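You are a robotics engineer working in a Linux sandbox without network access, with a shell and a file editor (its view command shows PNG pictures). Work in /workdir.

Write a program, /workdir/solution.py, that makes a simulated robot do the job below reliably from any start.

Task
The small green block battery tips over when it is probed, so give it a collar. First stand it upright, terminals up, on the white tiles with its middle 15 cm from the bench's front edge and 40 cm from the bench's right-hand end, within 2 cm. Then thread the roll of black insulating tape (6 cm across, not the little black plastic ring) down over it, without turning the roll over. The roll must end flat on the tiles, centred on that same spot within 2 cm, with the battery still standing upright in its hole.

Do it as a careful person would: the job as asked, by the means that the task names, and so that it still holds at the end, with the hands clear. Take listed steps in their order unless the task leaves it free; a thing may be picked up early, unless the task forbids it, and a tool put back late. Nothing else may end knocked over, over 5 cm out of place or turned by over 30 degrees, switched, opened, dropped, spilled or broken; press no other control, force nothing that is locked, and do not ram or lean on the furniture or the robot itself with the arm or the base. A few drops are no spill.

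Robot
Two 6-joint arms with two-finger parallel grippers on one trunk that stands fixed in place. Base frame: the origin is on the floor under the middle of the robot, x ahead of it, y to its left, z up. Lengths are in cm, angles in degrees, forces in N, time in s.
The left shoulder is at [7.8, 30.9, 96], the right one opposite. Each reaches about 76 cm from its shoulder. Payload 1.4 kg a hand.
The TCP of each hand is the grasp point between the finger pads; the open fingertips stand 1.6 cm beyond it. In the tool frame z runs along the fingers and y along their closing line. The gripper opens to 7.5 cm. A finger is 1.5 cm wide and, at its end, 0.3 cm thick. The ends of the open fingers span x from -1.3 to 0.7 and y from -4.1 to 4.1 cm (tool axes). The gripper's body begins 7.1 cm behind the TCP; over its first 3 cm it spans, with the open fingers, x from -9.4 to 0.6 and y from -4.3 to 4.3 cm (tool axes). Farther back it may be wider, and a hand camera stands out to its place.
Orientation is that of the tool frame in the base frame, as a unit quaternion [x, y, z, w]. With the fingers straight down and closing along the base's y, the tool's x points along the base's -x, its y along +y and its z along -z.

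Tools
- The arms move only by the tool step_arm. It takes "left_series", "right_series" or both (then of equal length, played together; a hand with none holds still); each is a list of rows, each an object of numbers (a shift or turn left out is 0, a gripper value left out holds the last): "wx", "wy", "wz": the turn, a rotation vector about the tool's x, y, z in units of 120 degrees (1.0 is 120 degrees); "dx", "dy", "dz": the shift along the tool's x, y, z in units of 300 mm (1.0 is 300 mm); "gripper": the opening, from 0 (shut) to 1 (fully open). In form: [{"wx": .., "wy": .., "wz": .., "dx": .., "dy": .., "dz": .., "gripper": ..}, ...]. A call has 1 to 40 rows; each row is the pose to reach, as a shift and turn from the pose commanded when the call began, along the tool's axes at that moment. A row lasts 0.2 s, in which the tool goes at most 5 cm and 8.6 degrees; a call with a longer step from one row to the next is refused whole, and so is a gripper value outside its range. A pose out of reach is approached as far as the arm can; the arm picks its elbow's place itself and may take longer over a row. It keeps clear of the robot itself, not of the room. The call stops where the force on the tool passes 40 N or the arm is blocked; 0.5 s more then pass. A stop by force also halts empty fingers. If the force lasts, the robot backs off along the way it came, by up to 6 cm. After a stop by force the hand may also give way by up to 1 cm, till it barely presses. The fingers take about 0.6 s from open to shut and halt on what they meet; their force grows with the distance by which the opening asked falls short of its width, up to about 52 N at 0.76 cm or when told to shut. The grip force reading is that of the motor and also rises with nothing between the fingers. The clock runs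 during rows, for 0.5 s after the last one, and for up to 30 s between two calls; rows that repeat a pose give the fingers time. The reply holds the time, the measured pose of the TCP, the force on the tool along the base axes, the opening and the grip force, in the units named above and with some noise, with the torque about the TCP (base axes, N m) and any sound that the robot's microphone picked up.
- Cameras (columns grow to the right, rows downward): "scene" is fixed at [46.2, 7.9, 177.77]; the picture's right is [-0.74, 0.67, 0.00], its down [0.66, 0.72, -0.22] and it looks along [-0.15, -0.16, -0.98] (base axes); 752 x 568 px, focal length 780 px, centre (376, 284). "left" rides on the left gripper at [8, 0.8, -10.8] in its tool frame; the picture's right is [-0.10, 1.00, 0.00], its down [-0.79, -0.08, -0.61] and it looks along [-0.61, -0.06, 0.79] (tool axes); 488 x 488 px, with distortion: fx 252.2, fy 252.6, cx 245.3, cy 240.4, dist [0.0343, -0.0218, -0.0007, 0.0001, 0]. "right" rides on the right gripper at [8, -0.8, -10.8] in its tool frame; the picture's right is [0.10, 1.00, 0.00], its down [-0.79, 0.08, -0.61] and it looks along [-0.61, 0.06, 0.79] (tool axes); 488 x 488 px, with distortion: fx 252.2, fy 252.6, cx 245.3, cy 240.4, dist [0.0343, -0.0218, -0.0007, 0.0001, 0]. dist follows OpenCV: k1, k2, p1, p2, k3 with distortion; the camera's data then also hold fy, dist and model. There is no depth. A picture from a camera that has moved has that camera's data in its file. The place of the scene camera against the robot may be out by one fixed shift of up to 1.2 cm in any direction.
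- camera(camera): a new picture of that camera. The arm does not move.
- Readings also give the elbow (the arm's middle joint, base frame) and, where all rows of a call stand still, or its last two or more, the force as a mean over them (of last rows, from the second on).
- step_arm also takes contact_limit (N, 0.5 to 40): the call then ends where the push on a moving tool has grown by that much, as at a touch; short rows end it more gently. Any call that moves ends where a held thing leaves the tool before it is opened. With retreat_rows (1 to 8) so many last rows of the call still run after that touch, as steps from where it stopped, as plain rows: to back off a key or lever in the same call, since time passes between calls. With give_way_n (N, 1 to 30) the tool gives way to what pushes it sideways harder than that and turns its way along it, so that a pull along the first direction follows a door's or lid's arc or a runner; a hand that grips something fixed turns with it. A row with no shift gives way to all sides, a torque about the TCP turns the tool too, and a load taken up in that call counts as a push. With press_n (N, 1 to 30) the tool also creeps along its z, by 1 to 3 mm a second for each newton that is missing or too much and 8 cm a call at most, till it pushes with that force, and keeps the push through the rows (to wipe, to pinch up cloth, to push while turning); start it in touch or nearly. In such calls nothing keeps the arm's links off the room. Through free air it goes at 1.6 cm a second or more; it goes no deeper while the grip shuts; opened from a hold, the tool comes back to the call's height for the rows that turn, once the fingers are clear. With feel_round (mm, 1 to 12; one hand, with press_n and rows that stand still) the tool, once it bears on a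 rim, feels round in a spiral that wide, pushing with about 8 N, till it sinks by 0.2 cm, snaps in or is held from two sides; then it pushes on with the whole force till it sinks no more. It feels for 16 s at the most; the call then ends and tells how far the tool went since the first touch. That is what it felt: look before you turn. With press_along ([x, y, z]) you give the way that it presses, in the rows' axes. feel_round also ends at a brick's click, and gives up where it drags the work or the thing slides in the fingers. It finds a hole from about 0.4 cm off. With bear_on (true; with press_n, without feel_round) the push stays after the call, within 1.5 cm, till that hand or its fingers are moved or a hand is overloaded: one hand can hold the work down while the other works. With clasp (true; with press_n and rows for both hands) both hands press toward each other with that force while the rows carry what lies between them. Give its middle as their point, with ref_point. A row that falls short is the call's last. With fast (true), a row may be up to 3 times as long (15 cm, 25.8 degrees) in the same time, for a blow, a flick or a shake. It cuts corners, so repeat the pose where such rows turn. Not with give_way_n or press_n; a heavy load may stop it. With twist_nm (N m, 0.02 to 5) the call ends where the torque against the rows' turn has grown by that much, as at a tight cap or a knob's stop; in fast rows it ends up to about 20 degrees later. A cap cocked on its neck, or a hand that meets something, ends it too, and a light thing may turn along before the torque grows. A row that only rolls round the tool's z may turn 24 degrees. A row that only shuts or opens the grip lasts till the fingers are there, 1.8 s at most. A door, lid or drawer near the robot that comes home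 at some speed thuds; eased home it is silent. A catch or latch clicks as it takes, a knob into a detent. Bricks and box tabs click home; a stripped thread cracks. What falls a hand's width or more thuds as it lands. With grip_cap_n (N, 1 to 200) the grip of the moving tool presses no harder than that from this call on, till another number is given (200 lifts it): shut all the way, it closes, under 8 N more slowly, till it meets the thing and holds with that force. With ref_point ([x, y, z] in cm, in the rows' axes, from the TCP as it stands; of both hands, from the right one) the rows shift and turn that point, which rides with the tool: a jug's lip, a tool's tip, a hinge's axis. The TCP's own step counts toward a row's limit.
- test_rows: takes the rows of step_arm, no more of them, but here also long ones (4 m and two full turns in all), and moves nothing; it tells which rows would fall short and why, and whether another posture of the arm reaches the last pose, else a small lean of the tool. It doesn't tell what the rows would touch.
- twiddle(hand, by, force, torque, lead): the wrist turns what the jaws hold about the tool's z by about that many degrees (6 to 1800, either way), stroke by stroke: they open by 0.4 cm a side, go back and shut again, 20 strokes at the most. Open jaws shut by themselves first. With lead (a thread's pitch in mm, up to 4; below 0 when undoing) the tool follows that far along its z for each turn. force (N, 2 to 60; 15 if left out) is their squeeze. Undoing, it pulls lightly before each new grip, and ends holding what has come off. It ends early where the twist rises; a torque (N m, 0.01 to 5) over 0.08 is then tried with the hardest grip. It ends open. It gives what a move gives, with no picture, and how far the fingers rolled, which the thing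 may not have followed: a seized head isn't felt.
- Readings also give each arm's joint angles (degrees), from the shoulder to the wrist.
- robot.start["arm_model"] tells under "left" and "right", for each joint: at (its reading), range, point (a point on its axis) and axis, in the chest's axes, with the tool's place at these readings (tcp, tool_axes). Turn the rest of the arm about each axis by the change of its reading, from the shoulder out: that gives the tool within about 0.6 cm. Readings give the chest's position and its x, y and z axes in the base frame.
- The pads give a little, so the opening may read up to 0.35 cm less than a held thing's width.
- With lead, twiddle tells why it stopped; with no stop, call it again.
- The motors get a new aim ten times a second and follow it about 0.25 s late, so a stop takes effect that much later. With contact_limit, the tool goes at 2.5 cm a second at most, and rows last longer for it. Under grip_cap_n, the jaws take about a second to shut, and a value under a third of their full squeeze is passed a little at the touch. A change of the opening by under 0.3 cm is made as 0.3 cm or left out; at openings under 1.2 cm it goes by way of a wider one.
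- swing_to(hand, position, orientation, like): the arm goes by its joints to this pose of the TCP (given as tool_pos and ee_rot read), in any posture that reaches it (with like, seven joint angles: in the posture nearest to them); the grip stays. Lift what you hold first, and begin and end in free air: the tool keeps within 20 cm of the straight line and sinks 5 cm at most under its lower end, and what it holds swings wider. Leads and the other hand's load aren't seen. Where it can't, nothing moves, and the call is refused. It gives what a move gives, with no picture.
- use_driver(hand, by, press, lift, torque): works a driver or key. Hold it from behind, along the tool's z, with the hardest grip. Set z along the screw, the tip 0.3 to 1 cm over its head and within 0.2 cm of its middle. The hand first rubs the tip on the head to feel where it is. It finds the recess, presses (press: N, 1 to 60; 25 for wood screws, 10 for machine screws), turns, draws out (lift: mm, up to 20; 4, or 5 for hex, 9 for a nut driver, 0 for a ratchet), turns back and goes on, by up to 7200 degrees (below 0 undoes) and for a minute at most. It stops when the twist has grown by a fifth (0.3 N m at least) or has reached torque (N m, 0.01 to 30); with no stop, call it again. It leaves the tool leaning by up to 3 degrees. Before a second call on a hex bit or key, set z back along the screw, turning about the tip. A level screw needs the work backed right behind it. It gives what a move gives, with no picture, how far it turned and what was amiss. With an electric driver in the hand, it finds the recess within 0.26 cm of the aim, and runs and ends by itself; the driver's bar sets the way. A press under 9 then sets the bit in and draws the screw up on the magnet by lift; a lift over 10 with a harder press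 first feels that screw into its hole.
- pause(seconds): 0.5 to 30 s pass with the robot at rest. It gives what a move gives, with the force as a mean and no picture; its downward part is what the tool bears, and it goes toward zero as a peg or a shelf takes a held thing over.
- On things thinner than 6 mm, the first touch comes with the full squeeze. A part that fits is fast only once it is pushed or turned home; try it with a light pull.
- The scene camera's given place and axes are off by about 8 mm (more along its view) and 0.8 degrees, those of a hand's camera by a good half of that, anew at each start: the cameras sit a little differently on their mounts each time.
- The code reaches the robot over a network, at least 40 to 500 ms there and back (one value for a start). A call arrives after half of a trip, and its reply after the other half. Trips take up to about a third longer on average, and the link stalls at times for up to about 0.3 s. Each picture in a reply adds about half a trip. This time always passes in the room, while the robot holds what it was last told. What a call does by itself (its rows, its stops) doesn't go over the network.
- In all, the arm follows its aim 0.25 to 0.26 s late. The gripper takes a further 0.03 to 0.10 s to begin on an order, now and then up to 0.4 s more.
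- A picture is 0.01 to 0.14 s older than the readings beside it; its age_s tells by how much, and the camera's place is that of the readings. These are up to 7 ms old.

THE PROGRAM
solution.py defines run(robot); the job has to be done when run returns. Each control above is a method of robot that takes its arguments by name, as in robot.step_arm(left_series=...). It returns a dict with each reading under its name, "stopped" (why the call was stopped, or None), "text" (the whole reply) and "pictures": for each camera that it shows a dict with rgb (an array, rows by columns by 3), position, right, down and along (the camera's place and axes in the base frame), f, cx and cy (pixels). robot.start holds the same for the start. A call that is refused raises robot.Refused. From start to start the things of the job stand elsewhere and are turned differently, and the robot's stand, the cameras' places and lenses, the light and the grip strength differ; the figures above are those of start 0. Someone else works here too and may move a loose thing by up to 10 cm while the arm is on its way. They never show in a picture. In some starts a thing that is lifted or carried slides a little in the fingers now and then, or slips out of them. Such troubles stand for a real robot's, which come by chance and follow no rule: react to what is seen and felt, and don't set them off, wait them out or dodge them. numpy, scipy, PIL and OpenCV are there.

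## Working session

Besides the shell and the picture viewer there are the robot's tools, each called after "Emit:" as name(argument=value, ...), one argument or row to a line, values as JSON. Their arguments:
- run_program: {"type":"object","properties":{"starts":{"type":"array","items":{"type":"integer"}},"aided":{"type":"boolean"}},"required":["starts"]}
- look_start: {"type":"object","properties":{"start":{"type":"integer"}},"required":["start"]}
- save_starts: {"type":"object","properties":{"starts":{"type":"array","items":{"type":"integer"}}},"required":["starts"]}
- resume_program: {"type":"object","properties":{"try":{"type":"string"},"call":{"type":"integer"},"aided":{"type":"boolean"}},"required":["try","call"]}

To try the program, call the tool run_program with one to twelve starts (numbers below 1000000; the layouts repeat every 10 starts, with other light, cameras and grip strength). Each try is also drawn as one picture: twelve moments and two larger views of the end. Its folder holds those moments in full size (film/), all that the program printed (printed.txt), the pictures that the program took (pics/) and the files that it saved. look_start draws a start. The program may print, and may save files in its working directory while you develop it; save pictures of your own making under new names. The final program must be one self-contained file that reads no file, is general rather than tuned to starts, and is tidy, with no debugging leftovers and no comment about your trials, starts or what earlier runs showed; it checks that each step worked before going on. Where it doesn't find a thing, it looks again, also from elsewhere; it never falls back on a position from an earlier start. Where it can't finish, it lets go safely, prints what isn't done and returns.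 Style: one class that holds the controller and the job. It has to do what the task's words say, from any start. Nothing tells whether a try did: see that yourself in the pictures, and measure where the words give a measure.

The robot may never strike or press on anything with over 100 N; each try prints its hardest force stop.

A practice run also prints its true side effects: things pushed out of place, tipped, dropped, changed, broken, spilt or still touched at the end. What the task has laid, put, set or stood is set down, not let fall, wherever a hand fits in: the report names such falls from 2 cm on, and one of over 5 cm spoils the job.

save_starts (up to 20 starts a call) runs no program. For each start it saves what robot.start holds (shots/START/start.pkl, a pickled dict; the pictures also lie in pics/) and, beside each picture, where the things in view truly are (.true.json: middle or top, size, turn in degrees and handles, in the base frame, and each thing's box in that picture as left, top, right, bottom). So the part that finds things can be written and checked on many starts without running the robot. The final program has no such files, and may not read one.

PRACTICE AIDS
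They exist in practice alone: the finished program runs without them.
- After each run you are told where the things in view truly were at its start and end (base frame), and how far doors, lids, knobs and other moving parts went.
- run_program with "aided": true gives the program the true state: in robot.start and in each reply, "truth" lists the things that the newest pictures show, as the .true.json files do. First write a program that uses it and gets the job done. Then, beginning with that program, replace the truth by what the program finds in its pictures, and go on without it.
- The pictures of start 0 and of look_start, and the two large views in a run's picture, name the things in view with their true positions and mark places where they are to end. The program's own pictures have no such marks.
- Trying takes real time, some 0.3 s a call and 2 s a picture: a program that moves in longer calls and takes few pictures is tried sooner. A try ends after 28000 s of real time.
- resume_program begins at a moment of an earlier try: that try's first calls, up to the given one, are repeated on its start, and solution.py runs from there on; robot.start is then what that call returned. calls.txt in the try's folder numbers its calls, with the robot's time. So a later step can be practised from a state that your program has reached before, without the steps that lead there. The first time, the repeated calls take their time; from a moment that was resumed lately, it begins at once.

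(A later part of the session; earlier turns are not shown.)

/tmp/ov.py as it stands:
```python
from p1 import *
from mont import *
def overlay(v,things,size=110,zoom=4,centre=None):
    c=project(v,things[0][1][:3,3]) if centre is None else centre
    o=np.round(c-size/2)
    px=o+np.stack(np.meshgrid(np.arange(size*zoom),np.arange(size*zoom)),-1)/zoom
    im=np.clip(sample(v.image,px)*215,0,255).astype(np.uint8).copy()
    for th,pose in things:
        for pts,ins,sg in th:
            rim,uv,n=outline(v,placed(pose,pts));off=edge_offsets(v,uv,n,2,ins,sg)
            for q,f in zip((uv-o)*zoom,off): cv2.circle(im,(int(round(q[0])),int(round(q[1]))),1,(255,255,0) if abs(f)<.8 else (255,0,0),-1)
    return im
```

```bash
cd /workdir/dev; cat p1.py
```

```text
"""Stand the block battery on its spot on the bench and lower the roll of tape over it.

The arms' own readings are some degrees off, so every picture is first matched to
the joints between the bench's tiles. That gives the true place of the camera, and
of the hand that carries it. Battery and roll are then measured by fitting their
outlines, on the bench and in the hand. Lengths are in cm, poses are 4 x 4 matrices.
"""
import itertools
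from types import SimpleNamespace

import cv2
import numpy as np
from scipy.spatial.transform import Rotation

SPOT_FROM_FRONT = 15.0
SPOT_FROM_END = 40.0
TILE = 23.2

BATTERY_HALF = np.array([1.325, 0.87, 2.27])    # the green body; z points to the terminals
BATTERY_ROUNDING = 0.18
TERMINAL_HEIGHT = 0.3
ROLL_RADIUS = 3.11
ROLL_HALF_HEIGHT = 0.95
CORE_RADIUS = 2.03
HOLE_RADIUS = 1.75

HANDS = ("left", "right")
FULL_OPENING = 7.5
FINGERTIPS = np.array([[0.6, -3.95, 1.6], [0.6, 3.95, 1.6]])    # as the hand's camera sees them
FINGER_END = np.array([[0.7, 0, 1.6], [-0.8, 0, 1.6], [-1.3, 0, 0.6]])
PAD = np.array([0.0, 0.0, 0.9])
GRIP_FORCE = 30.0
CARRY_HEIGHT = 1.4
HOVER_HEIGHT = 9.5    # of the fingertips
UP = np.array([0.0, 0.0, 1.0])
MOST_STEPS = 16
ROW_KEYS = ("wx", "wy", "wz", "dx", "dy", "dz")
ROW_UNITS = np.repeat([np.radians(120), 30.0], 3)

# How far each joint trails its command, going up and going down, and how much play it has that no weight takes up.
JOINT_LAG = np.radians([[0.32, 0.65, 0.45, 0.4, 0.28, 0.25], [-0.32, -1.0, -0.55, -0.45, -0.28, -0.25]])
JOINT_PLAY = np.radians([0.13, 0, 0, 0, 0, 0])

# Which hand looks at which place in front of the robot, in the order in which they are tried.
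LOOKOUTS = [("left", (47, 22)), ("right", (40, -34)), ("right", (47, -10)), ("left", (42, 2)),
            ("right", (33, -48)), ("right", (56, -22)), ("left", (56, 14)), ("left", (40, 44))]


# ---------------------------------------------------------------- geometry

def turn(vector):
    return cv2.Rodrigues(np.asarray(vector, float))[0]


def turn_between(start, end):
    """Rotation vector, in base axes, that takes one pose's axes to another's."""
    return Rotation.from_matrix(end[:3, :3] @ start[:3, :3].T).as_rotvec()


def make_pose(axes, place):
    pose = np.eye(4)
    pose[:3, :3] = axes
    pose[:3, 3] = place
    return pose


def square_up(columns):
    return Rotation.from_matrix(np.array(columns, float).T).as_matrix()


def shifted(pose, shift):
    return make_pose(pose[:3, :3], pose[:3, 3] + shift)


def nudged(pose, change):
    """The pose turned about its origin by change[:3] and shifted by change[3:]."""
    return make_pose(turn(change[:3]) @ pose[:3, :3], pose[:3, 3] + change[3:])


def pivoted(pose, pivot, change):
    """The pose turned about a pivot by change[:3] and shifted by change[3:]."""
    return shifted(make_pose(turn(change[:3]), change[3:]) @ shifted(pose, -pivot), pivot)


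def difference(start, end):
    return np.r_[turn_between(start, end), end[:3, 3] - start[:3, 3]]


def in_steps(start, goals, length, degrees):
    """Poses along straight lines through the goals, no farther apart than this."""
    poses = []
    for goal in goals:
        change = difference(start, goal)
        count = 1 + int(max(np.linalg.norm(change[3:]) / length, np.degrees(np.linalg.norm(change[:3])) / degrees))
        poses += [nudged(start, change * step / count) for step in range(1, count + 1)]
        start = goal
    return poses


def apart(one, other):
    """The level distance between two places."""
    return np.linalg.norm(one[:2] - other[:2])


def placed(pose, points):
    return points @ pose[:3, :3].T + pose[:3, 3]


def yawed(degrees):
    return turn(UP * np.radians(degrees))


def bearing(vector):
    return np.degrees(np.arctan2(vector[1], vector[0]))


def tilt(axis):
    return np.degrees(np.arccos(np.clip(axis[2], -1, 1)))


def tool_pose(place, heading, lean):
    """Fingers closing level, pointing down and leaning towards the heading."""
    axes = yawed(heading) @ turn([0, -np.radians(lean), 0]) @ np.diag([-1.0, 1.0, -1.0])
    return make_pose(axes, place)


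def spread(degrees, lengths):
    """Standard deviations of a pose as a six-vector, from angles and lengths."""
    return np.r_[np.radians(np.broadcast_to(degrees, 3)), np.broadcast_to(lengths, 3)]


def circle(radius, height, count=48):
    angles = np.linspace(0, 2 * np.pi, count, endpoint=False)
    return np.c_[radius * np.cos(angles), radius * np.sin(angles), np.full(count, height)]


def rounded_box(half, rounding):
    octant = np.array([d for d in itertools.product((0, 1, 2), repeat=3) if max(d) == 2], float)
    corner = half - rounding + rounding * octant / np.linalg.norm(octant, axis=1)[:, None]
    return np.vstack([corner * signs for signs in itertools.product((-1, 1), repeat=3)])


# ---------------------------------------------------------------- pictures

def make_view(picture):
    """A picture with the tiles' white scaled to 1, its lens, its pose and a mask of what is in free sight."""
    rgb = picture["rgb"].astype(np.float32)
    paleness = rgb.min(axis=2)
    white = np.median(rgb[paleness >= np.percentile(paleness, 80)], axis=0)
    lens = np.array([[picture["f"], 0, picture["cx"]],
                     [0, picture.get("fy", picture["f"]), picture["cy"]], [0, 0, 1]], float)
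    axes = square_up([picture["right"], picture["down"], picture["along"]])
    return SimpleNamespace(image=rgb / white, lens=lens, dist=np.array(picture.get("dist", np.zeros(5)), float),
                           pose=make_pose(axes, picture["position"]), free=np.ones_like(paleness))


def seen_from(view, pose, **changes):
    return SimpleNamespace(**{**vars(view), "pose": pose, **changes})


def project(view, points):
    local = (points - view.pose[:3, 3]) @ view.pose[:3, :3]
    depth = np.maximum(local[..., 2], 1e-2)
    x, y = local[..., 0] / depth, local[..., 1] / depth
    k1, k2, p1, p2, k3 = view.dist
    r2 = np.minimum(x * x + y * y, 2.5)
    scale = 1 + r2 * (k1 + r2 * (k2 + r2 * k3))
    bent = np.stack([x * scale + 2 * p1 * x * y + p2 * (r2 + 2 * x * x),
                     y * scale + 2 * p2 * x * y + p1 * (r2 + 2 * y * y)], axis=-1)
    return bent * view.lens.diagonal()[:2] + view.lens[:2, 2]


def sight_lines(view, pixels):
    """Directions through these pixels in the camera's axes, with depth 1."""
    flat = cv2.undistortPoints(np.array(pixels, float).reshape(-1, 1, 2), view.lens, view.dist)
    return np.c_[flat[:, 0], np.ones(len(flat))]


def on_level(camera, sights, height):
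    """Where a camera's sight lines meet a level plane (very far off if they rise)."""
    rays = sights @ camera[:3, :3].T
    return camera[:3, 3] + rays * ((height - camera[2, 3]) / np.minimum(rays[:, 2:], -1e-3))


def sample(image, pixels):
    """The image at a two-dimensional array of pixels; black outside the picture."""
    pixels = np.clip(pixels, -10, 5000).astype(np.float32)
    return cv2.remap(image, pixels[..., 0], pixels[..., 1], cv2.INTER_LINEAR)


def is_green(colour):
    red, green, blue = np.moveaxis(colour, -1, 0)
    return (2 * green > red + blue + 0.06) & (green > red + 0.015) & (green > blue)


def is_tan(colour):
    red, green, blue = np.moveaxis(colour, -1, 0)
    return (red > 1.18 * blue + 0.02) & (green > 1.06 * blue) & (red > green)


def is_black(colour):
    return (colour.max(axis=-1) < 0.48) & (np.ptp(colour, axis=-1) < 0.08)


def is_pale(colour):
    return (colour.min(axis=-1) > 0.58) & ~is_green(colour) & ~is_tan(colour)


def ridge_points(view):
    """Middles and normals of thin dark lines on a pale ground, to a fraction of a pixel."""
    red = view.image[..., 0]
    best = None
    for scale in (1.2, 2.2):
        dy, dx = np.gradient(cv2.GaussianBlur(np.log(red + 0.05), (0, 0), scale))
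        dxy, dxx = np.gradient(dx)
        dyy = np.gradient(dy, axis=0)
        bend = (dxx + dyy) / 2 + np.hypot((dxx - dyy) / 2, dxy)
        angle = np.arctan2(2 * dxy, dxx - dyy) / 2
        offset = -(dx * np.cos(angle) + dy * np.sin(angle)) / np.maximum(bend, 1e-6)
        found = np.stack([bend * (scale ** 2 + 1), np.cos(angle), np.sin(angle), offset])
        best = found if best is None else np.where(found[0] > 1.15 * best[0], found, best)
    strength, nx, ny, offset = best
    rows, columns = np.nonzero((strength > 0.03) & (abs(offset) * np.maximum(abs(nx), abs(ny)) < 0.55))
    normals = np.c_[nx[rows, columns], ny[rows, columns]]
    points = np.c_[columns, rows] + offset[rows, columns][:, None] * normals
    ground = cv2.GaussianBlur(red, (0, 0), 1)
    limit = np.array(red.shape[::-1]) - 1
    sides = np.array([ground[tuple(np.clip(np.rint(points + step * normals).astype(int), 0, limit).T[::-1])]
                      for step in (-7, 7)])
    keep = ((sides.min(axis=0) > 0.5) & (np.ptp(sides, axis=0) < 0.15 * sides.max(axis=0))
            & (points > 5).all(axis=1) & (points < limit - 5).all(axis=1))
    return points[keep], normals[keep], strength[rows, columns][keep]


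def straight_lines(view):
    """The straight dark lines of a picture, longest first, each with its ends' sight lines."""
    pixels, normals, strengths = ridge_points(view)
    if len(pixels) < 30:
        return []
    focal = view.lens[0, 0]
    points = sight_lines(view, pixels)[:, :2] * focal
    free = np.ones(len(points), bool)
    tried = ~free
    lines = []
    for seed in np.random.default_rng(0).permutation(len(points)):
        if tried[seed]:
            continue
        middle, normal = points[seed], normals[seed]
        along = np.array([-normal[1], normal[0]])
        for reach, width in ((12, 1.5), (30, 1.0), (70, 0.8), (200, 0.7), (900, 0.6), (900, 0.6)):
            members = np.nonzero(free & (abs((points - middle) @ normal) < width)
                                 & (abs((points - middle) @ along) < reach) & (abs(normals @ normal) > 0.97))[0]
            if len(members) < 8:
                break
            middle = points[members].mean(axis=0)
            normal, along = np.linalg.eigh(np.cov(points[members].T))[1].T
        tried[members] = True
        members = members[np.argsort(points[members] @ along)]
        runs = np.split(members, np.nonzero(np.diff(points[members] @ along) > 4)[0] + 1)
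        runs = [run for run in runs if len(run) > 8 and np.ptp(points[run] @ along) > 14]
        length = sum(np.ptp(points[run] @ along) for run in runs)
        if length < 35:
            continue
        members = np.concatenate(runs)
        middle = points[members].mean(axis=0)
        variances, axes = np.linalg.eigh(np.cov(points[members].T))
        if variances[0] < 0.2 ** 2:
            stations = (points[members] - middle) @ axes[:, 1]
            ends = (middle + np.outer([stations.min(), stations.max()], axes[:, 1])) / focal
            lines.append(SimpleNamespace(ends=np.c_[ends, [1, 1]], length=length,
                                         strength=np.median(strengths[members])))
            free[members] = False
    return sorted(lines, key=lambda line: -line.length)


def squaring_turn(view):
    """The small turn of the camera that lays most of its lines along the room's axes."""
    if len(view.lines) < 4:
        return np.zeros(3)
    planes = np.array([np.cross(*line.ends) for line in view.lines]) @ view.pose[:3, :3].T
    planes /= np.linalg.norm(planes, axis=1)[:, None]
    lengths = np.array([line.length for line in view.lines])
    best_score, best = -np.inf, None
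    for trio in itertools.combinations(range(min(len(planes), 10)), 3):
        weights, change = np.isin(range(len(planes)), trio) * lengths, np.zeros(3)
        for step in range(5):
            turned = planes @ turn(change).T
            axes = np.eye(3)[abs(turned).argmin(axis=1)]
            misses = (turned * axes).sum(axis=1)
            if step >= 2:
                weights = lengths * np.exp(-(misses * lengths / 0.8) ** 2)
            slopes = np.cross(turned, axes) * weights[:, None]
            change -= np.linalg.solve(slopes.T @ slopes + 9 * np.eye(3), slopes.T @ (misses * weights) + 9 * change)
        score = (weights / np.sqrt(lengths)).sum() - (np.linalg.norm(change) / 0.04) ** 2
        if score > best_score:
            best_score, best = score, change
    return best


def level_lines(view, height):
    """Lines that could be joints on this level: (line, the axis across it, its ends, the near one first).

    A joint looks the darker the wider it is in the picture; those of the floor are fainter, cables darker.
    """
    for line in view.lines:
        ends = on_level(view.pose, line.ends, height)
        ends = ends[np.argsort(np.linalg.norm(ends - view.pose[:3, 3], axis=1))]
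        run = abs(ends[1] - ends[0])[:2]
        if run.min() > 0.35 * run.max() or np.linalg.norm(ends[1] - view.pose[:3, 3]) > 300:
            continue
        middle = on_level(view.pose, line.ends.mean(axis=0, keepdims=True), height)
        across, along = project(view, middle + np.eye(3)[np.argsort(run)]) - project(view, middle)
        scale = abs(np.linalg.det([across, along])) / (np.linalg.norm(along) + 1e-9)
        if min(0.02 * scale, 0.18) < line.strength < 0.06 * scale + 0.08:
            yield line, int(run.argmin()), ends


def true_mount(views, mount):
    """A hand camera's place on its tool, from the open fingertips, which stay dark in all its pictures."""
    brightest = np.max([view.image[..., 0] for view in views], axis=0)
    steps = np.arange(-36, 36, 0.25)
    equations, values = [0.1 * np.eye(3)], [0.1 * mount[:3, 3]]
    for tip, expected in zip(FINGERTIPS, project(seen_from(views[0], mount), FINGERTIPS)):
        pixels = expected + np.stack(np.meshgrid(steps, steps), axis=-1)
        patch = sample(brightest, pixels)
        dark = patch < (np.percentile(patch, 5) + np.percentile(patch, 70)) / 2
        _, labels, stats, _ = cv2.connectedComponentsWithStats(
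            cv2.morphologyEx(dark.astype(np.uint8), cv2.MORPH_OPEN, np.ones((9, 9), np.uint8)))
        if len(stats) < 2:
            return None
        finger = 1 + stats[1:, cv2.CC_STAT_AREA].argmax()
        rows = slice(stats[finger, cv2.CC_STAT_TOP], stats[finger, cv2.CC_STAT_TOP] + 8)
        ray = mount[:3, :3] @ sight_lines(views[0], pixels[rows][labels[rows] == finger].mean(axis=0))[0]
        equations.append(np.eye(3) - np.outer(ray, ray) / (ray @ ray))
        values.append(equations[-1] @ tip)
    place, misfit = np.linalg.lstsq(np.vstack(equations), np.concatenate(values), rcond=None)[:2]
    return make_pose(mount[:3, :3], place) if misfit[0] < 0.17 ** 2 else None


# ---------------------------------------------------------------- fitting outlines

def is_battery_edge(inner, outer):
    return is_green(inner) & ~is_green(outer) & (outer[..., 0] > np.minimum(inner + 0.15, 1.35 * inner + 0.03)[..., 0])


def is_tape_edge(inner, outer):
    return is_black(inner) & ~is_black(outer) & (outer[..., 0] > inner[..., 0] + 0.15)


def is_core_edge(inner, outer):
    return is_tan(inner) & is_black(outer)


# A thing is a list of convex parts: their points, a test of the colours on both sides
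# of the outline, and the sign of the step in brightness on the way out.
BATTERY = [(rounded_box(BATTERY_HALF, BATTERY_ROUNDING), is_battery_edge, 1)]
ROLL = [(np.vstack([circle(ROLL_RADIUS, -ROLL_HALF_HEIGHT), circle(ROLL_RADIUS, ROLL_HALF_HEIGHT)]), is_tape_edge, 1),
        (circle(CORE_RADIUS, ROLL_HALF_HEIGHT), is_core_edge, -1)]


def is_glancing(view, pose, rim):
    """Which points of the battery's outline bound a face seen so flat that its gloss mirrors the tiles."""
    points, towards = (rim - pose[:3, 3]) @ pose[:3, :3], (view.pose[:3, 3] - rim) @ pose[:3, :3]
    facing = np.sign(points) * towards * (abs(points) > BATTERY_HALF - 1.1 * BATTERY_ROUNDING)
    return facing.max(axis=1) < 0.33 * np.linalg.norm(towards, axis=1)


def outline(view, points):
    """Points along a convex part's outline, their pixels and the outward normals there."""
    pixels = project(view, points)
    hull = cv2.convexHull(pixels.astype(np.float32), returnPoints=False).ravel()
    following = np.roll(hull, -1)
    sides = pixels[following] - pixels[hull]
    lengths = np.linalg.norm(sides, axis=1) + 1e-9
    walked = np.cumsum(lengths)
    stations = np.linspace(0, walked[-1], int(np.clip(walked[-1] / 2, 24, 200)), endpoint=False)
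    side = np.searchsorted(walked, stations, side="right")
    left_over = ((walked[side] - stations) / lengths[side])[:, None]
    rim = left_over * points[hull[side]] + (1 - left_over) * points[following[side]]
    return rim, project(view, rim), sides[side] @ [[0, -1], [1, 0]] / lengths[side][:, None]


def edge_offsets(view, pixels, normals, reach, is_edge, sign):
    """How far along each normal the part's edge lies in the picture (NaN if none is seen)."""
    steps = np.arange(-reach - 2, reach + 2.1, 0.5)
    colours = sample(view.image, pixels[:, None] + steps[:, None] * normals[:, None])
    slope = sign * (colours[:, 5:-3, 0] ** 2 - colours[:, 3:-5, 0] ** 2)    # squared: light, not grey levels
    if sign > 0:
        fitting = is_edge(colours[:, :-8], colours[:, 8:])
    else:
        fitting = is_edge(colours[:, 2:-6], colours[:, 8:]) & (slope > 0.02)
    before, peak, after = slope[:, :-2], slope[:, 1:-1], slope[:, 2:]
    steps = steps[5:-5]
    merit = np.where(fitting[:, 1:-1] & (peak >= before) & (peak > after), peak / (1 + (steps / reach) ** 2), 0)
    best = np.arange(len(merit)), merit.argmax(axis=1)
    bend = np.maximum(2 * peak[best] - before[best] - after[best], 1e-6)
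    return np.where(merit[best] > 0, steps[best[1]] + 0.25 * (after[best] - before[best]) / bend, np.nan)


def fit(thing, views, guess, doubt, reaches=(10, 6, 4, 3, 2, 2)):
    """Move a thing's pose from the guess, known to within the doubt, onto its edges in the views.

    The result tells which share of the outline in free sight lies on edges (support) and
    which share has bare tiles just inside it or the battery's green just outside (conflict).
    """
    pose = guess
    stiffness = np.diag(doubt ** -2.0)
    for reach in reaches:
        normal_matrix, pull = stiffness.copy(), stiffness @ -difference(guess, pose)
        in_sight, on_edge, wrong = [], 0, 0
        for view, (points, is_edge, sign) in itertools.product(views, thing):
            rim, pixels, normals = outline(view, placed(pose, points))
            beside = pixels + np.multiply.outer([-2.5, 2.5], normals)
            inner, outer = sample(view.image, beside)
            free = sample(view.free, beside)[1] > 0.5
            if thing is BATTERY:
                free &= ~is_glancing(view, pose, rim)
                wrong += np.sum(free & is_green(outer) & (outer[:, 0] < 0.5))
            offsets = np.where(free, edge_offsets(view, pixels, normals, reach, is_edge, sign), np.nan)
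            in_sight += free.tolist()
            on_edge += np.sum(abs(offsets) < 0.8)
            wrong += np.sum(free & is_pale(inner) & (sign > 0))
            by_shift = np.stack([((project(view, rim + 0.01 * axis) - pixels) * normals).sum(axis=1) / 0.01
                                 for axis in np.eye(3)], axis=1)
            slopes = np.c_[np.cross(rim - pose[:3, 3], by_shift), by_shift]
            weights = np.nan_to_num(1 / (1 + (offsets / (0.25 * reach)) ** 2))
            normal_matrix += slopes.T @ (slopes * weights[:, None])
            pull += slopes.T @ (weights * np.nan_to_num(offsets))
        pose = nudged(pose, np.linalg.solve(normal_matrix, pull))
    support, conflict = np.array([on_edge, wrong]) / max(sum(in_sight), 0.5 * len(in_sight))
    return SimpleNamespace(pose=pose, support=support, conflict=conflict, merit=support - 2 * conflict, views=views)
```

```bash
cd /workdir/dev; cat p1b.py p1c.py; cat build.sh dbg.py rec.py
```

```text
# ---------------------------------------------------------------- the bench

def tile_grid(views):
    """The height and the offsets of the square grid that most lines of the views lie on."""
    offsets = np.arange(0, TILE, 0.1)
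    best_score, best = -1, None
    for height in np.arange(60, 92, 0.25):
        votes = np.zeros((2, len(offsets)))
        for view in views:
            for line, axis, ends in level_lines(view, height):
                misses = (ends[0, axis] - offsets + TILE / 2) % TILE - TILE / 2
                votes[axis] += np.sqrt(line.length) * line.strength * np.exp(-(misses / 1.3) ** 2)
        if votes.max(axis=1).sum() > best_score:
            best_score, best = votes.max(axis=1).sum(), (height, offsets[votes.argmax(axis=1)])
    return SimpleNamespace(height=best[0], joints=best[1], corner=np.full(2, -np.inf))


def match_joints(view, bench, pivot, covariance, squaring=np.zeros(3)):
    """The change of the camera's pose, about the pivot, that lays its lines on the bench's joints.

    Returns the change, its covariance and the number of lines that fit.
    """
    def solve(chosen, change):
        sights, along, anchors, noise = (np.concatenate(column) for column in zip(*chosen))
        for _ in range(3):
            pose = pivoted(view.pose, pivot, change)
            rays = sights @ pose[:3, :3].T
            normals = np.cross(along, anchors - pose[:3, 3])
            scale = view.lens[0, 0] / np.linalg.norm(normals @ pose[:3, :2], axis=1) / noise
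            misses = (normals * rays).sum(axis=1) * scale
            by_shift = np.cross(along, rays)
            slopes = np.c_[np.cross(rays, normals) + np.cross(pose[:3, 3] - pivot, by_shift), by_shift] * scale[:, None]
            remaining = np.linalg.inv(slopes.T @ slopes + stiffness)
            step = -remaining @ (slopes.T @ misses + stiffness @ change)
            change = change + step
        cost = ((misses + slopes @ step) ** 2).sum() + change @ stiffness @ change
        return SimpleNamespace(chosen=chosen, change=change, covariance=remaining, cost=cost)

    stiffness = np.linalg.inv(covariance)
    first = np.r_[squaring, 0, 0, 0]
    candidates = []
    for line, axis, ends in level_lines(seen_from(view, pivoted(view.pose, pivot, first)), bench.height):
        anchor = np.r_[ends[0, :2], bench.height]
        anchor[axis] = bench.joints[axis] + TILE * np.round((anchor[axis] - bench.joints[axis]) / TILE)
        if anchor[axis] > bench.corner[axis] and ends[:, 1 - axis].mean() > bench.corner[1 - axis]:
            candidates.append((line.ends, [np.eye(3)[1 - axis]] * 2, [anchor] * 2, [0.15 + 12 / line.length] * 2))
    best = nothing = SimpleNamespace(chosen=[], change=np.zeros(6), covariance=covariance, cost=0.0)
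    best_score = 0
    for seed in range(min(5, len(candidates))):
        state = nothing
        for candidate in candidates[seed:] + candidates[:seed]:
            wider = solve(state.chosen + [candidate], state.change if state.chosen else first)
            if wider.cost < state.cost + 14:
                state = wider
        score = sum(6 + 2 / noise[0] for *_, noise in state.chosen) - state.cost
        if score > best_score:
            best_score, best = score, state
    return best.change, best.covariance, len(best.chosen)


def bench_edge(views, bench, axis):
    """Where the joints that run along this axis begin, or None if the views don't show that."""
    stations = np.arange(-90, 90, 0.1)
    joint, bare = np.zeros((2, len(stations)))
    for view, row in itertools.product(views, range(-3, 4)):
        points = np.full((len(stations), 3), bench.height)
        points[:, axis], points[:, 1 - axis] = stations, bench.joints[1 - axis] + row * TILE
        across = np.array([-0.7, -0.1, 0, 0.1, 0.7])[:, None, None] * np.eye(3)[1 - axis]
        pixels = project(view, points + across)
        shades = sample(view.image[..., 0], pixels)
        ground, middle = shades[[0, -1]].min(axis=0), shades[1:-1].min(axis=0)
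        seen = (ground > 0.4) & (np.linalg.norm(pixels[-1] - pixels[0], axis=1) > 5)
        dark = seen & (middle < 0.85 * ground)
        if dark.sum() > 80:
            joint += dark
            bare += seen & (middle > 0.93 * ground)
    edge = np.cumsum(bare - joint).argmax()
    inside, outside = slice(edge, edge + 40), slice(max(edge - 40, 0), edge)
    if joint[inside].sum() > 25 + 2 * bare[inside].sum() and bare[outside].sum() > 25 + 2 * joint[outside].sum():
        return stations[edge]
    return None


# ---------------------------------------------------------------- arms

def make_arm(model, chest):
    moving = [index for index, (low, high) in enumerate(model["range"]) if high > low]
    limits = np.radians(model["range"])[moving]
    limits[2, 0] += np.radians(18)    # keeps the elbow bent
    axes = np.array(model["axis"])[moving]
    return SimpleNamespace(moving=moving, limits=limits, at=np.radians(model["at"])[moving],
                           points=np.array(model["point"])[moving] + chest,
                           axes=axes / np.linalg.norm(axes, axis=1)[:, None],
                           tool=make_pose(square_up(model["tool_axes"]), np.add(model["tcp"], chest)))


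def forward(arm, joints):
    """The tool's pose at these joint angles, and how it turns and shifts with each of them."""
    carried = np.eye(4)
    points, axes = [], []
    for point, axis, angle in zip(arm.points, arm.axes, joints - arm.at):
        points.append(placed(carried, point))
        axes.append(carried[:3, :3] @ axis)
        rotation = turn(axis * angle)
        carried = carried @ make_pose(rotation, point - rotation @ point)
    pose = carried @ arm.tool
    return pose, np.c_[axes, np.cross(axes, pose[:3, 3] - points)].T


def inverse(arm, pose, joints=None):
    """Joint angles for a pose, and how many degrees they keep from their limits.

    For a pose out of reach: the angles that come nearest, and minus the distance that is left.
    """
    if joints is None:
        outward = bearing(pose[:3, 3] - arm.points[0])
        roll = (outward - bearing(pose[:3, 1]) + 270) % 360 - 180
        joints = np.radians([outward * arm.axes[0, 2], 45, 65, 50, 90, np.clip(-roll * arm.axes[5, 2], -110, 110)])
    weights = np.array([20, 20, 20, 1, 1, 1])
    low, high = arm.limits.T
    for _ in range(25):
        reached, slopes = forward(arm, joints)
        miss, slopes = weights * difference(reached, pose), weights[:, None] * slopes
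        if np.linalg.norm(miss) < 0.002:
            return joints, np.degrees(abs(arm.limits - joints[:, None]).min())
        slopes[:, np.where(miss @ slopes < 0, joints <= low, joints >= high)] = 0
        step = np.linalg.solve(slopes.T @ slopes + 0.3 * np.eye(6), miss @ slopes)
        joints = np.clip(joints + step * 0.45 / max(abs(step).max(), 0.45), low, high)
        if abs(step).max() < 1e-5:
            break
    return joints, -np.linalg.norm(miss)


def read_joints(arm, reply, name):
    """An arm's joint angles, made finer than they are read by the reading of its tool's pose."""
    joints = np.radians(reply[f"{name}_joint angles"])[arm.moving]
    read = make_pose(Rotation.from_quat(reply[f"{name}_ee_rot"]).as_matrix(), reply[f"{name}_tool_pos"])
    reached, slopes = forward(arm, joints)
    weights = np.radians(0.04) / spread(0.07, 0.02)
    miss, slopes = weights * difference(reached, read), weights[:, None] * slopes
    return joints + np.linalg.solve(slopes.T @ slopes + np.eye(6), miss @ slopes)


def make_hand(start, name):
    """All that is known of one arm.

    `joints` are as read and `aim` as commanded; `pose` is the true pose of the tool,
    which the readings miss by `error`; `load` is the pose of what it holds, in the tool's axes.
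    """
    arm = make_arm(start["arm_model"][name], start["chest position"])
    joints = read_joints(arm, start, name)
    pose = forward(arm, joints)[0]
    mount = np.linalg.inv(pose) @ make_view(start["pictures"][name]).pose
    return SimpleNamespace(name=name, arm=arm, joints=joints, aim=joints, pose=pose, gap=start[f"{name}_finger_gap"],
                           stated_mount=mount, mount=mount, lag=JOINT_LAG.copy(), parked=False,
                           error=np.zeros(12), covariance=None, last_seen=None, held=None, load=None)


def error_slopes(arm, joints):
    """How the tool's pose depends on offsets of the joints, a turn in the tool's axes and a shift."""
    pose, slopes = forward(arm, joints)
    return np.c_[slopes, np.vstack([pose[:3, :3], np.zeros((3, 3))]), np.eye(6)[:, 3:]]


def true_pose(hand, joints):
    return nudged(forward(hand.arm, joints)[0], error_slopes(hand.arm, joints) @ hand.error)


def true_inverse(hand, pose, joints=None):
    """Like inverse, for a pose that the tool is truly to have."""
    if joints is None:
        joints = inverse(hand.arm, pose)[0]
    return inverse(hand.arm, nudged(pose, -error_slopes(hand.arm, joints) @ hand.error), joints)


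def hand_balls(gap):
    """Balls that enclose fingers, gripper and camera: x, y, z in the tool's axes, and radius."""
    side = np.array([[-0.1, gap / 2 + 0.1, 1.0, 0.7], [-0.5, gap / 2 + 0.4, -0.5, 1.0], [-1.2, gap / 2 + 1, -2.5, 1.5],
                     [-2.0, gap / 2 + 1.8, -5.2, 2.2], [-1.5, 2.5, -8.8, 2.5], [-7.8, 2.8, -8.7, 2.2],
                     [8.0, 0.6, -11.3, 3.0], [0.0, 0.0, -15.0, 4.5]])
    return np.vstack([side, side * [1, -1, 1, 1]])


def beside_fingers(camera, gap):
    """A mask of the pixels that the hand doesn't cover; the camera's pose is given in the tool's axes."""
    mask = np.ones_like(camera.free)
    finger = np.array([[0.7, -0.4, 2.0], [0.7, 0.9, 2.0], [0.7, 5, -5.5], [0.7, 6, -9], [0.7, -0.4, -9]])
    for side in (-1, 1):
        cv2.fillPoly(mask, [project(camera, (finger + [0, gap / 2, 0]) * [1, side, 1]).astype(np.int32)], 0)
    mask[int(project(camera, np.array([0.7, 0, -4]))[1]):] = 0
    return mask


def room_at(place, posts):
    return np.min(np.linalg.norm(posts[:, :2] - place[:2], axis=1) - posts[:, 3], initial=20)


def clearance(pose, balls, posts):
    """The least distance between balls that ride with a pose and posts (x, y, top, radius)."""
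    places = placed(pose, balls[:, :3])
    posts = posts[np.linalg.norm(posts[:, :2] - pose[:2, 3], axis=1) < 22]
    aside = np.linalg.norm(places[:, None, :2] - posts[:, :2], axis=2) - posts[:, 3]
    above = places[:, 2:] - posts[:, 2]
    return np.min(np.hypot(np.maximum(aside, 0), np.maximum(above, 0)) - balls[:, 3:], initial=10)


# ---------------------------------------------------------------- battery and roll

def solid(thing):
    return thing.parts[0][0]


def upper_axis(pose):
    """The one of a thing's own axes that points most nearly up."""
    index = abs(pose[2, :3]).argmax()
    return np.eye(3)[index] * np.sign(pose[2, index])


def rested(thing, pose, height):
    """The nearest pose in which the thing lies flat on this level."""
    axis = pose[:3, :3] @ upper_axis(pose)
    level = make_pose(turn(np.cross(axis, UP) / np.sinc(tilt(axis) / 180)) @ pose[:3, :3], pose[:3, 3])
    return shifted(level, UP * (height - placed(level, solid(thing))[:, 2].min()))


def posts_of(thing):
    top = placed(thing.pose, solid(thing))[:, 2].max() + TERMINAL_HEIGHT
    if thing.parts is ROLL:
        return np.array([[*thing.pose[:2, 3], top, ROLL_RADIUS]])
    return np.array([[*place[:2], top, 1.6] for place in placed(thing.pose, np.outer([-1.3, 0, 1.3], UP))])


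def without(view, thing, pose):
    """A view's mask of free sight, less what a thing in this pose covers."""
    hull = cv2.convexHull(np.clip(project(view, placed(pose, solid(thing))), -2000, 2000).astype(np.int32))
    return cv2.polylines(cv2.fillConvexPoly(view.free.copy(), hull, 0), [hull], True, 0, thickness=15)


def colour_patches(view, thing):
    """Sight lines to the patches of a picture that have the thing's telling colour."""
    colours = cv2.GaussianBlur(view.image, (0, 0), 0.7)
    mask = is_green(colours)
    if thing.parts is ROLL:
        near_black = cv2.dilate(is_black(colours).astype(np.uint8), np.ones((7, 7), np.uint8)) > 0
        mask = is_tan(colours) & near_black
    mask = cv2.morphologyEx(mask.astype(np.uint8), cv2.MORPH_CLOSE, np.ones((5, 5), np.uint8))
    stats = cv2.connectedComponentsWithStats(mask)[2][1:]
    stats = stats[stats[:, cv2.CC_STAT_AREA] > 25]
    if len(stats) == 0:
        return np.zeros((0, 3)), np.zeros(0)
    return sight_lines(view, stats[:, :2] + stats[:, 2:4] / 2), stats[:, 2:4].max(axis=1) / view.lens[0, 0]


def terminal_evidence(view, pose):
    """Positive if a view shows the terminals at the battery's +z end, negative if at the other."""
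    towards = (view.pose[:3, 3] - pose[:3, 3]) @ pose[:3, :3]
    end, distance = np.sign(towards[2]), np.linalg.norm(towards)
    facing = abs(towards[2]) / distance
    studs = np.vstack([circle(0.15, BATTERY_HALF[2] + TERMINAL_HEIGHT, 6) + [x, 0, 0] for x in (-0.64, 0.64)])
    face = np.array([[x, y, BATTERY_HALF[2]] for x in (-1.05, -0.1, 0.1, 1.05) for y in (-0.55, 0, 0.55)])
    studs, face = sample(view.image, project(view, placed(pose, np.array([studs, face]) * [1, 1, end])))
    if facing < 0.4 or is_green(face).mean() < 0.5:
        return 0.0
    contrast = np.median(studs[:, 0]) / np.median(face[:, 0])
    return end * facing * (np.clip(contrast, 1, 1.4) - 1.12) / distance
#!/bin/sh
cd /workdir/dev; cat p1.py p1b.py p1c.py p2.py > lib.py
if [ "$1" = final ]; then cp lib.py ../solution.py; else cat lib.py $1 rec.py > ../solution.py; fi


# ---- development tracing ----
np.set_printoptions(precision=2, suppress=True, linewidth=200)
_trace = []
def _wrap(name, show):
    f = getattr(CollarJob, name)
    def g(self, *a, **k):
        try:
            return f(self, *a, **k)
        finally:
            _trace.append(f"[{len(getattr(self.robot, 'log', []))}] {name} " + show(self, *a, **k))
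            open('trace.txt', 'a').write(_trace[-1] + '\n')
    setattr(CollarJob, name, g)
def _thing(j, t):
    for h in j.hands.values():
        if h.held is t:
            P = h.pose @ h.load
            return f"held {P[:3,3]-j.spot} t{tilt(P[:3,2]):.1f} in{h.load[:3,3]}"
    return 'None' if t.pose is None else f"{t.pose[:3,3]-j.spot} t{tilt(t.pose[:3,2]):.0f} y{bearing(t.pose[:3,0]):.0f}"
_wrap('look', lambda j, h, **k: f"{h.name[0]} n{j._n} B {_thing(j, j.battery)} R {_thing(j, j.roll)}")
_wrap('settle', lambda j, h, goal, *a, **k: f"miss {difference(goal, h.pose)[3:]} {np.degrees(np.linalg.norm(difference(goal, h.pose)[:3])):.1f}")
_wrap('carry', lambda j, h, goal: f"miss {difference(goal, h.pose)[3:]}")
_wrap('pick', lambda j, h, t, grip: f"{h.name} {t.name} h{bearing(grip[:3,1]@yawed(90)):.0f} l{180-tilt(grip[:3,2]):.0f} gap {h.gap}")
_wrap('find_bench', lambda j: f"{j.spot} {vars(j.bench) if j.bench else ''}")
_loc = CollarJob.locate
def _locate(self, view):
    p = view.hand.pose
    _loc(self, view)
    self._n = f"{view.joint_count} d{np.linalg.norm(difference(p, view.hand.pose)[3:]):.2f}/{np.degrees(np.linalg.norm(difference(p, view.hand.pose)[:3])):.1f}"
CollarJob.locate = _locate


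# ---- development recorder ----
import pickle as _pickle
class _Rec:
    def __init__(s, robot):
        s._r = robot; s.start = robot.start; s.Refused = robot.Refused
        s.log = [('start', {}, robot.start)]
    def __getattr__(s, n):
        f = getattr(s._r, n)
        def g(**k):
            try: r = f(**k)
            except s.Refused as e:
                s.log.append((n, k, {'refused': str(e), 'pictures': {}})); raise
            s.log.append((n, k, r)); return r
        return g
_run = run
def run(robot):
    r = _Rec(robot)
    try:
        _run(r)
    finally:
        _pickle.dump(r.log, open('log.pkl', 'wb'))
```

```bash
cd /workdir/dev; sed -n 300,366p p2.py; cat replay.py t21.py t27.py; ls ../runs | tail -30
```

```text
        posts = self.posts(self.other(thing))
        for hand, (grip, heading) in itertools.product(self.hands.values(), self.grips(thing)):
            load = np.linalg.inv(grip) @ thing.pose
            rating = self.rating(hand, grip, self.opening(thing, load), posts)
            if rating is None:
                continue
            for placing in self.placings(hand, thing, load, up, place, threading, known):
                swivel = abs(placing.heading - heading)
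                if swivel < 150:
                    plans.append(SimpleNamespace(hand=hand, grip=grip, rating=rating + placing.rating - swivel / 300))
        return max(plans, key=lambda plan: plan.rating, default=None)

    # ------------------------------------------------------------ seeing

    def photograph(self, hand, picture=None):
        view = make_view(picture or self.robot.camera(camera=hand.name)["pictures"][hand.name])
        view.hand, view.gap, view.joints = hand, hand.gap, hand.joints
        view.lines = straight_lines(view)
        return view

    def locate(self, view):
        """Match a view to the joints, and correct what is known of its arm's errors by that."""
        hand = view.hand
        if hand.covariance is None:
            hand.error = np.zeros(12)
            hand.covariance = np.diag(np.r_[np.radians([0.7, 0.7, 0.7, 2, 2, 2]), spread(1.5, 0.5)] ** 2)
        else:
            moved = np.degrees(abs(view.joints - hand.last_seen).max())
            drift = np.r_[0.6 * JOINT_PLAY, spread(0.1 + 0.008 * moved, 0.035 + 0.004 * moved)]
            hand.covariance += np.diag(drift ** 2)
        hand.last_seen = view.joints
        slopes = error_slopes(hand.arm, view.joints)
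        tool = true_pose(hand, view.joints)
        view.pose = tool @ hand.mount
        before = slopes @ hand.covariance @ slopes.T
        change, after, count = match_joints(view, self.bench, tool[:3, 3], before)
        if count < 4:
            slack = np.diag(spread(2, 0.6) ** 2)
            retry = match_joints(view, self.bench, tool[:3, 3], before + slack, squaring_turn(view))
            if retry[2] >= max(4, count + 2):
                change, after, count = retry
                hand.covariance[6:, 6:] += slack
                before = before + slack
        tool = nudged(tool, change)
        gain = hand.covariance @ slopes.T @ np.linalg.inv(before)
        hand.error = hand.error + gain @ (difference(forward(hand.arm, view.joints)[0], tool) - slopes @ hand.error)
        hand.covariance = hand.covariance - gain @ (before - after) @ gain.T
        hand.pose = true_pose(hand, hand.joints)
        view.pose, view.joint_count = tool @ hand.mount, count
        view.free = beside_fingers(seen_from(view, hand.mount), view.gap)

    def find_bench(self):
        """Look round until the bench's front edge and right-hand end are seen, then find the things."""
        views = list(self.first_views)
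        for count, (name, place) in enumerate(LOOKOUTS):
            self.look_out(self.hands[name], place)
            views.insert(0, self.photograph(self.hands[name]))
            if count >= 2 and self.measure_bench(views):
                break
        else:
            raise RuntimeError("the corner of the bench is not to be seen")
        self.spot = np.r_[self.bench.corner + [SPOT_FROM_FRONT, SPOT_FROM_END], self.bench.height]
        x, y = np.meshgrid(np.arange(0.5, 32, 0.25), np.arange(0.5, 90, 0.25))
        self.cells = np.stack([x, y, 0 * x], axis=-1) + np.r_[self.bench.corner, self.bench.height]
        self.clutter = np.zeros(x.shape, bool)
        views = [view for view in views if view.joint_count >= 3]
        for thing in (self.battery, self.roll):
"""replay.py RUN [first last [cols]] : feeds recorded replies to the run's own code or (NEW=1) the present code; draws looks."""
import sys,pickle,os
from ov import *
import lib
np.set_printoptions(precision=2,suppress=True,linewidth=200)
class Refused(Exception): pass
class End(BaseException): pass
class Fake:
    Refused=Refused
    def __init__(s,L,last=10**9): s.L=L;s.start=L[0][2];s.log=[0];s.last=last
    def __getattr__(s,n):
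        def g(**k):
            i=len(s.log)
            if i>=len(s.L) or i>s.last: raise End()
            if s.L[i][0]!=n or (n=='camera' and s.L[i][1]!=k): print('diverged at',i,n,s.L[i][0]);raise End()
            s.log.append(0)
            if 'refused' in s.L[i][2]: raise Refused(s.L[i][2]['refused'])
            return s.L[i][2]
        return g
def replay(run,last=10**9,hook=None):
    L=pickle.load(open(f'/workdir/runs/{run}/log.pkl','rb'));r=Fake(L,last);j=CollarJob(r);look=j.look
    def lk(h,**k):
        v=look(h,**k)
        if hook: hook(j,len(r.log),h,v)
        return v
    j.look=lk
    try: j.run()
    except End: pass
    return j,L
def things(j):
    out=[]
    for t in (j.battery,j.roll):
        for h in j.hands.values():
            if h.held is t: out.append((t.parts,h.pose@h.load))
        if t.pose is not None: out.append((t.parts,t.pose))
    return out
if __name__=='__main__':
    a,b=int(sys.argv[2]),int(sys.argv[3]);ims=[]
    def hook(j,i,h,v):
        if a<=i<=b:
            im=overlay(v,things(j),int(os.environ.get('S',300)),int(os.environ.get('Z',2)),np.array([250,int(os.environ.get('S',300))/2]))
            im=cv2.resize(im,(450,450),interpolation=cv2.INTER_AREA);cv2.putText(im,str(i),(5,25),0,.8,(255,0,255),2);ims.append(im)
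    replay(sys.argv[1],b,hook)
    save('m_a.png',montage(ims,4))
# in-hand fits from the logs, following the recorded calls (no control)
from replay import *
import time
def follow(run,hook,last=10**9):
    L=pickle.load(open(f'/workdir/runs/{run}/log.pkl','rb'));r=Fake(L);j=CollarJob(r)
    j.find_bench();i=len(r.log)
    while i<min(len(L),last):
        n,k,q=L[i]
        if 'refused' in q: i+=1;continue
        h=j.hands[k.get('hand') or k.get('camera') or ('left' if 'left_series' in k else 'right')]
        if n=='camera':
            r.log=[0]*i;v=j.look(h);hook(j,i,h,v)
        else:
            g=[x['gripper'] for x in k.get(h.name+'_series',[]) if 'gripper' in x]
            if g and g[-1]==0:
                t=min([t for t in (j.battery,j.roll) if t.pose is not None],key=lambda t:apart(t.pose[:3,3],h.pose[:3,3]))
                h.load=np.linalg.inv(h.pose)@t.pose;h.load[1,3]=0;j.forget(t);h.held=t
            elif g and h.held:
                h.held.pose=rested(h.held,h.pose@h.load,j.bench.height);h.held=None
            try: j.check(h,q)
            except RuntimeError as e: print(i,e)
        i+=1
    return j
if __name__=='__main__':
    ims=[]
    def hook(j,i,h,v):
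        if h.held is j.battery and len(ims)<lim:
            cam=seen_from(v,h.mount,free=beside_fingers(seen_from(v,h.mount),h.gap));f=fit(BATTERY,[cam],h.load,spread(.01,.001),(2,))
            im=overlay(v,things(j)[:1],150,2,np.array([250,225]));P=h.pose@h.load
            cv2.putText(im,f'{i} s{f.support:.2f} c{f.conflict:.2f} t{tilt(P[:3,2]):.1f} h{j.height(j.battery,P):.2f}',(5,290),0,.55,(255,0,255),2);ims.append(im)
    for s,last,lim in ((3,26,4),(5,25,7),(4,33,12),(1,31,15),(6,31,18)):
        follow(f'007_start{s}',hook,last)
    save('m_a.png',montage(ims,6))
from replay import *
run,last=sys.argv[1],int(sys.argv[2]);V=[]
j,L=replay(run,last,lambda j,i,h,v:V.append((i,v)))
ims=[]
for i,v in V[-3:]:
    im=np.clip(v.image*215,0,255).astype(np.uint8).copy()
    for q in project(v,j.cells[j.clutter])[::3]:
        if abs(q).max()<1000: cv2.circle(im,(int(q[0]),int(q[1])),1,(255,0,0),-1)
    cv2.putText(im,str(i),(5,25),0,.8,(255,0,255),2);ims.append(im)
m=np.dstack([255-j.clutter*255]*3).astype(np.uint8)
for t,c in ((j.battery,(0,200,0)),(j.roll,(0,0,255))):
    p=t.pose[:3,3] if t.pose is not None else t.last
    g=(p[:2]-j.bench.corner-.5)*4;cv2.circle(m,(int(g[0]),int(g[1])),12 if t is j.roll else 6,c,1)
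ims.append(cv2.resize(m[::-1,::-1].transpose(1,0,2),None,fx=1.36,fy=1.36,interpolation=0))
save('m_a.png',montage(ims,4))
006_start0
007_start1
007_start2
007_start3
007_start4
007_start5
007_start6
007_start7
007_start8
007_start9
008_start100
008_start101
008_start102
008_start103
008_start104
008_start105
008_start106
008_start107
008_start108
008_start109
009_start210
009_start211
009_start212
009_start213
009_start214
009_start215
009_start216
009_start217
009_start218
009_start219
```

```bash
cd /workdir/dev; cp p2.py bak/p2_009.py; cat t12.py; cat ed.py; cat ov.py; cat ../runs/009_start217/trace.txt | head -60; ls ../runs/009_start217
```

```text
from lib import *
import pickle,time,sys
np.set_printoptions(precision=2,suppress=True,linewidth=220)
BX=[83.8,78.8,73.8,83.8,83.8,78.8,78.8,78.8,73.8,78.8];BY=[35.5,30.5,25.5,35.5,25.5,25.5,30.5,35.5,30.5,35.5]
class R:
    Refused=KeyError
for s in range(10):
    L=pickle.load(open(f'/workdir/runs/005_start{s}/log.pkl','rb'))
    r=R();r.start=L[0][2];j=CollarJob(r)
    seq=iter([(6,7),(1,2),(3,4),(8,9)])
    def look_out(hand,place):
        a,b=next(seq);j.check(hand,L[a][2]);r.camera=lambda camera:L[b][2]
    j.look_out=look_out
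    t0=time.time();j.find_bench();t1=time.time()
    o=np.array([BX[s]-83.8,BY[s]-35.5]);dg=np.r_[(j.bench.joints-np.array([43.28,-36.08])-o+TILE/2)%TILE-TILE/2,j.bench.height-79.6]
    T={t['name']:t for n,k,q in L for t in q['truth']}
    print(s,'spot',j.spot-dg-np.r_[o,0],[ (h.mount-h.stated_mount)[:3,3] for h in j.hands.values()],end=' ')
    for th,n in ((j.battery,'green block battery'),(j.roll,'insulating tape')):
        print(None if th.pose is None else (th.pose[:3,3]-dg-T[n]['centre'],int(tilt(th.pose[:3,2]))),end=' ')
    def pick(hand,thing,grip): print('\n   ',thing.name,hand.name,round(bearing(grip[:3,1]@yawed(90))),round(180-tilt(grip[:3,2])),end=' ')
    def put(hand,up,place): print(place-j.spot,end=' ');j.battery.pose=rested(j.battery,make_pose(np.eye(3),place),j.bench.height)
    j.pick=pick;j.put=put;j.thread=lambda h:print('thread',end=' ')
    try: j.next_step();j.next_step()
    except Exception as e: print(repr(e))
    print('t %.1f %.1f'%(t1-t0,time.time()-t1),j.clutter.sum())
def sub(path, pairs):
    s=open('/workdir/dev/'+path).read()
    for a,b in pairs:
        assert s.count(a)==1,(path,a,s.count(a))
        s=s.replace(a,b)
    open('/workdir/dev/'+path,'w').write(s)
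from lib import *
from mont import *
def overlay(v,things,size=110,zoom=4,centre=None):
    c=project(v,things[0][1][:3,3]) if centre is None else centre
    o=np.round(c-size/2)
    px=o+np.stack(np.meshgrid(np.arange(size*zoom),np.arange(size*zoom)),-1)/zoom
    im=np.clip(sample(v.image,px)*215,0,255).astype(np.uint8).copy()
    for th,pose in things:
        for pts,ins,sg in th:
            rim,uv,n=outline(v,placed(pose,pts));uv=uv[~is_glancing(v,pose,rim)] if th is BATTERY else uv;n=n[~is_glancing(v,pose,rim)] if th is BATTERY else n;off=edge_offsets(v,uv,n,2,ins,sg)
            for q,f in zip((uv-o)*zoom,off):
                if abs(q).max()<5000: cv2.circle(im,(int(round(q[0])),int(round(q[1]))),1,(255,255,0) if abs(f)<.8 else (255,0,0),-1)
    return im
[7] find_bench [49.7   0.3  79.75] {'height': np.float64(79.75), 'joints': array([15. ,  9.7]), 'corner': array([ 34.7, -39.7])}
[10] look l n4 d2.85/3.8 B [6.23 3.58 2.27] t0 y17 R [  4.82 -12.53   0.95] t0 y-0
[12] settle miss [-0.04 -0.1   0.15] 0.3
[13] look l n4 d2.27/3.0 B [6.22 3.58 2.26] t0 y17 R [  4.8  -12.54   0.95] t0 y-0
[14] settle miss [ 0.02  0.07 -0.1 ] 0.4
[15] look l n4 d0.39/0.1 B [6.22 3.56 2.27] t0 y17 R [  4.8  -12.54   0.95] t0 y-0
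[16] settle miss [ 0.01  0.03 -0.05] 0.1
[19] look l n4 d0.15/0.1 B held [6.06 3.62 3.55] t0.3 in[0.06 0.   0.96] R [  4.8  -12.54   0.95] t0 y-0
[19] pick left battery h-74 l28 gap 2.59
[20] carry miss [-0.04  0.1   1.32]
[21] look l n4 d0.26/0.6 B held [0.17 0.19 3.48] t1.1 in[ 0.06 -0.    0.95] R [  4.8  -12.54   0.95] t0 y-0
[22] settle miss [-0.03  0.01  0.  ] 0.5
[23] look l n4 d0.01/0.1 B held [-0.04 -0.    2.98] t0.4 in[ 0.05 -0.    0.95] R [  4.8  -12.54   0.95] t0 y-0
[25] look l n4 d0.18/0.1 B held [-0.05 -0.06  2.26] t0.1 in[ 0.05 -0.01  1.  ] R [  4.8  -12.54   0.95] t0 y-0
[29] look l n3 d0.19/0.2 B [-0.03 -0.02  2.26] t0 y30 R [  4.82 -12.52   0.96] t0 y0
[32] look r n4 d0.35/0.7 B [-0.01 -0.02  2.26] t0 y30 R [  4.86 -12.5    0.95] t0 y-0
[34] settle miss [-0.04 -0.   -0.03] 0.2
[35] look r n3 d0.35/0.3 B [0.02 0.   2.27] t0 y30 R None
[35] pick right roll of tape h30 l28 gap 7.51
[39] look r n3 d0.06/0.0 B [-0.01 -0.    2.25] t0 y30 R [ -3.58 -10.     0.95] t0 y-0
[42] look l n5 d0.41/0.7 B [-0.03  0.    2.27] t0 y30 R [ -3.61 -10.02   0.95] t0 y0
[44] look l n5 d0.22/0.3 B [-0.03 -0.02  2.27] t0 y30 R [ -3.62 -10.03   0.96] t0 y0
[46] look l n5 d0.06/0.1 B [-0.02 -0.01  2.27] t0 y30 R [ -3.61 -10.01   0.95] t0 y0
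[48] look l n5 d0.00/0.0 B [-0.02 -0.    2.27] t0 y30 R [ -3.61 -10.02   0.95] t0 y0
[50] look l n5 d0.01/0.0 B [-0.02 -0.01  2.27] t0 y30 R [ -3.61 -10.02   0.96] t0 y0
[52] look l n5 d0.02/0.0 B [-0.02 -0.01  2.27] t0 y30 R [ -3.61 -10.02   0.95] t0 y0
[54] look l n5 d0.00/0.0 B [-0.02 -0.01  2.27] t0 y30 R [ -3.61 -10.02   0.95] t0 y0
[56] look l n5 d0.01/0.0 B [-0.02 -0.01  2.27] t0 y30 R [ -3.61 -10.02   0.95] t0 y0
[58] look l n5 d0.00/0.0 B [-0.02 -0.01  2.27] t0 y30 R [ -3.61 -10.02   0.95] t0 y0
[60] look l n5 d0.00/0.0 B [-0.02 -0.01  2.27] t0 y29 R [ -3.61 -10.02   0.95] t0 y0
[62] look l n5 d0.00/0.0 B [-0.02 -0.01  2.27] t0 y30 R [ -3.61 -10.02   0.95] t0 y0
[64] look l n5 d0.00/0.0 B [-0.02 -0.01  2.27] t0 y30 R [ -3.61 -10.02   0.95] t0 y0
[66] look l n5 d0.00/0.0 B [-0.02 -0.01  2.27] t0 y30 R [ -3.61 -10.02   0.95] t0 y0
calls.txt
film
film.png
log.pkl
pics
printed.txt
solution.py
trace.txt
```

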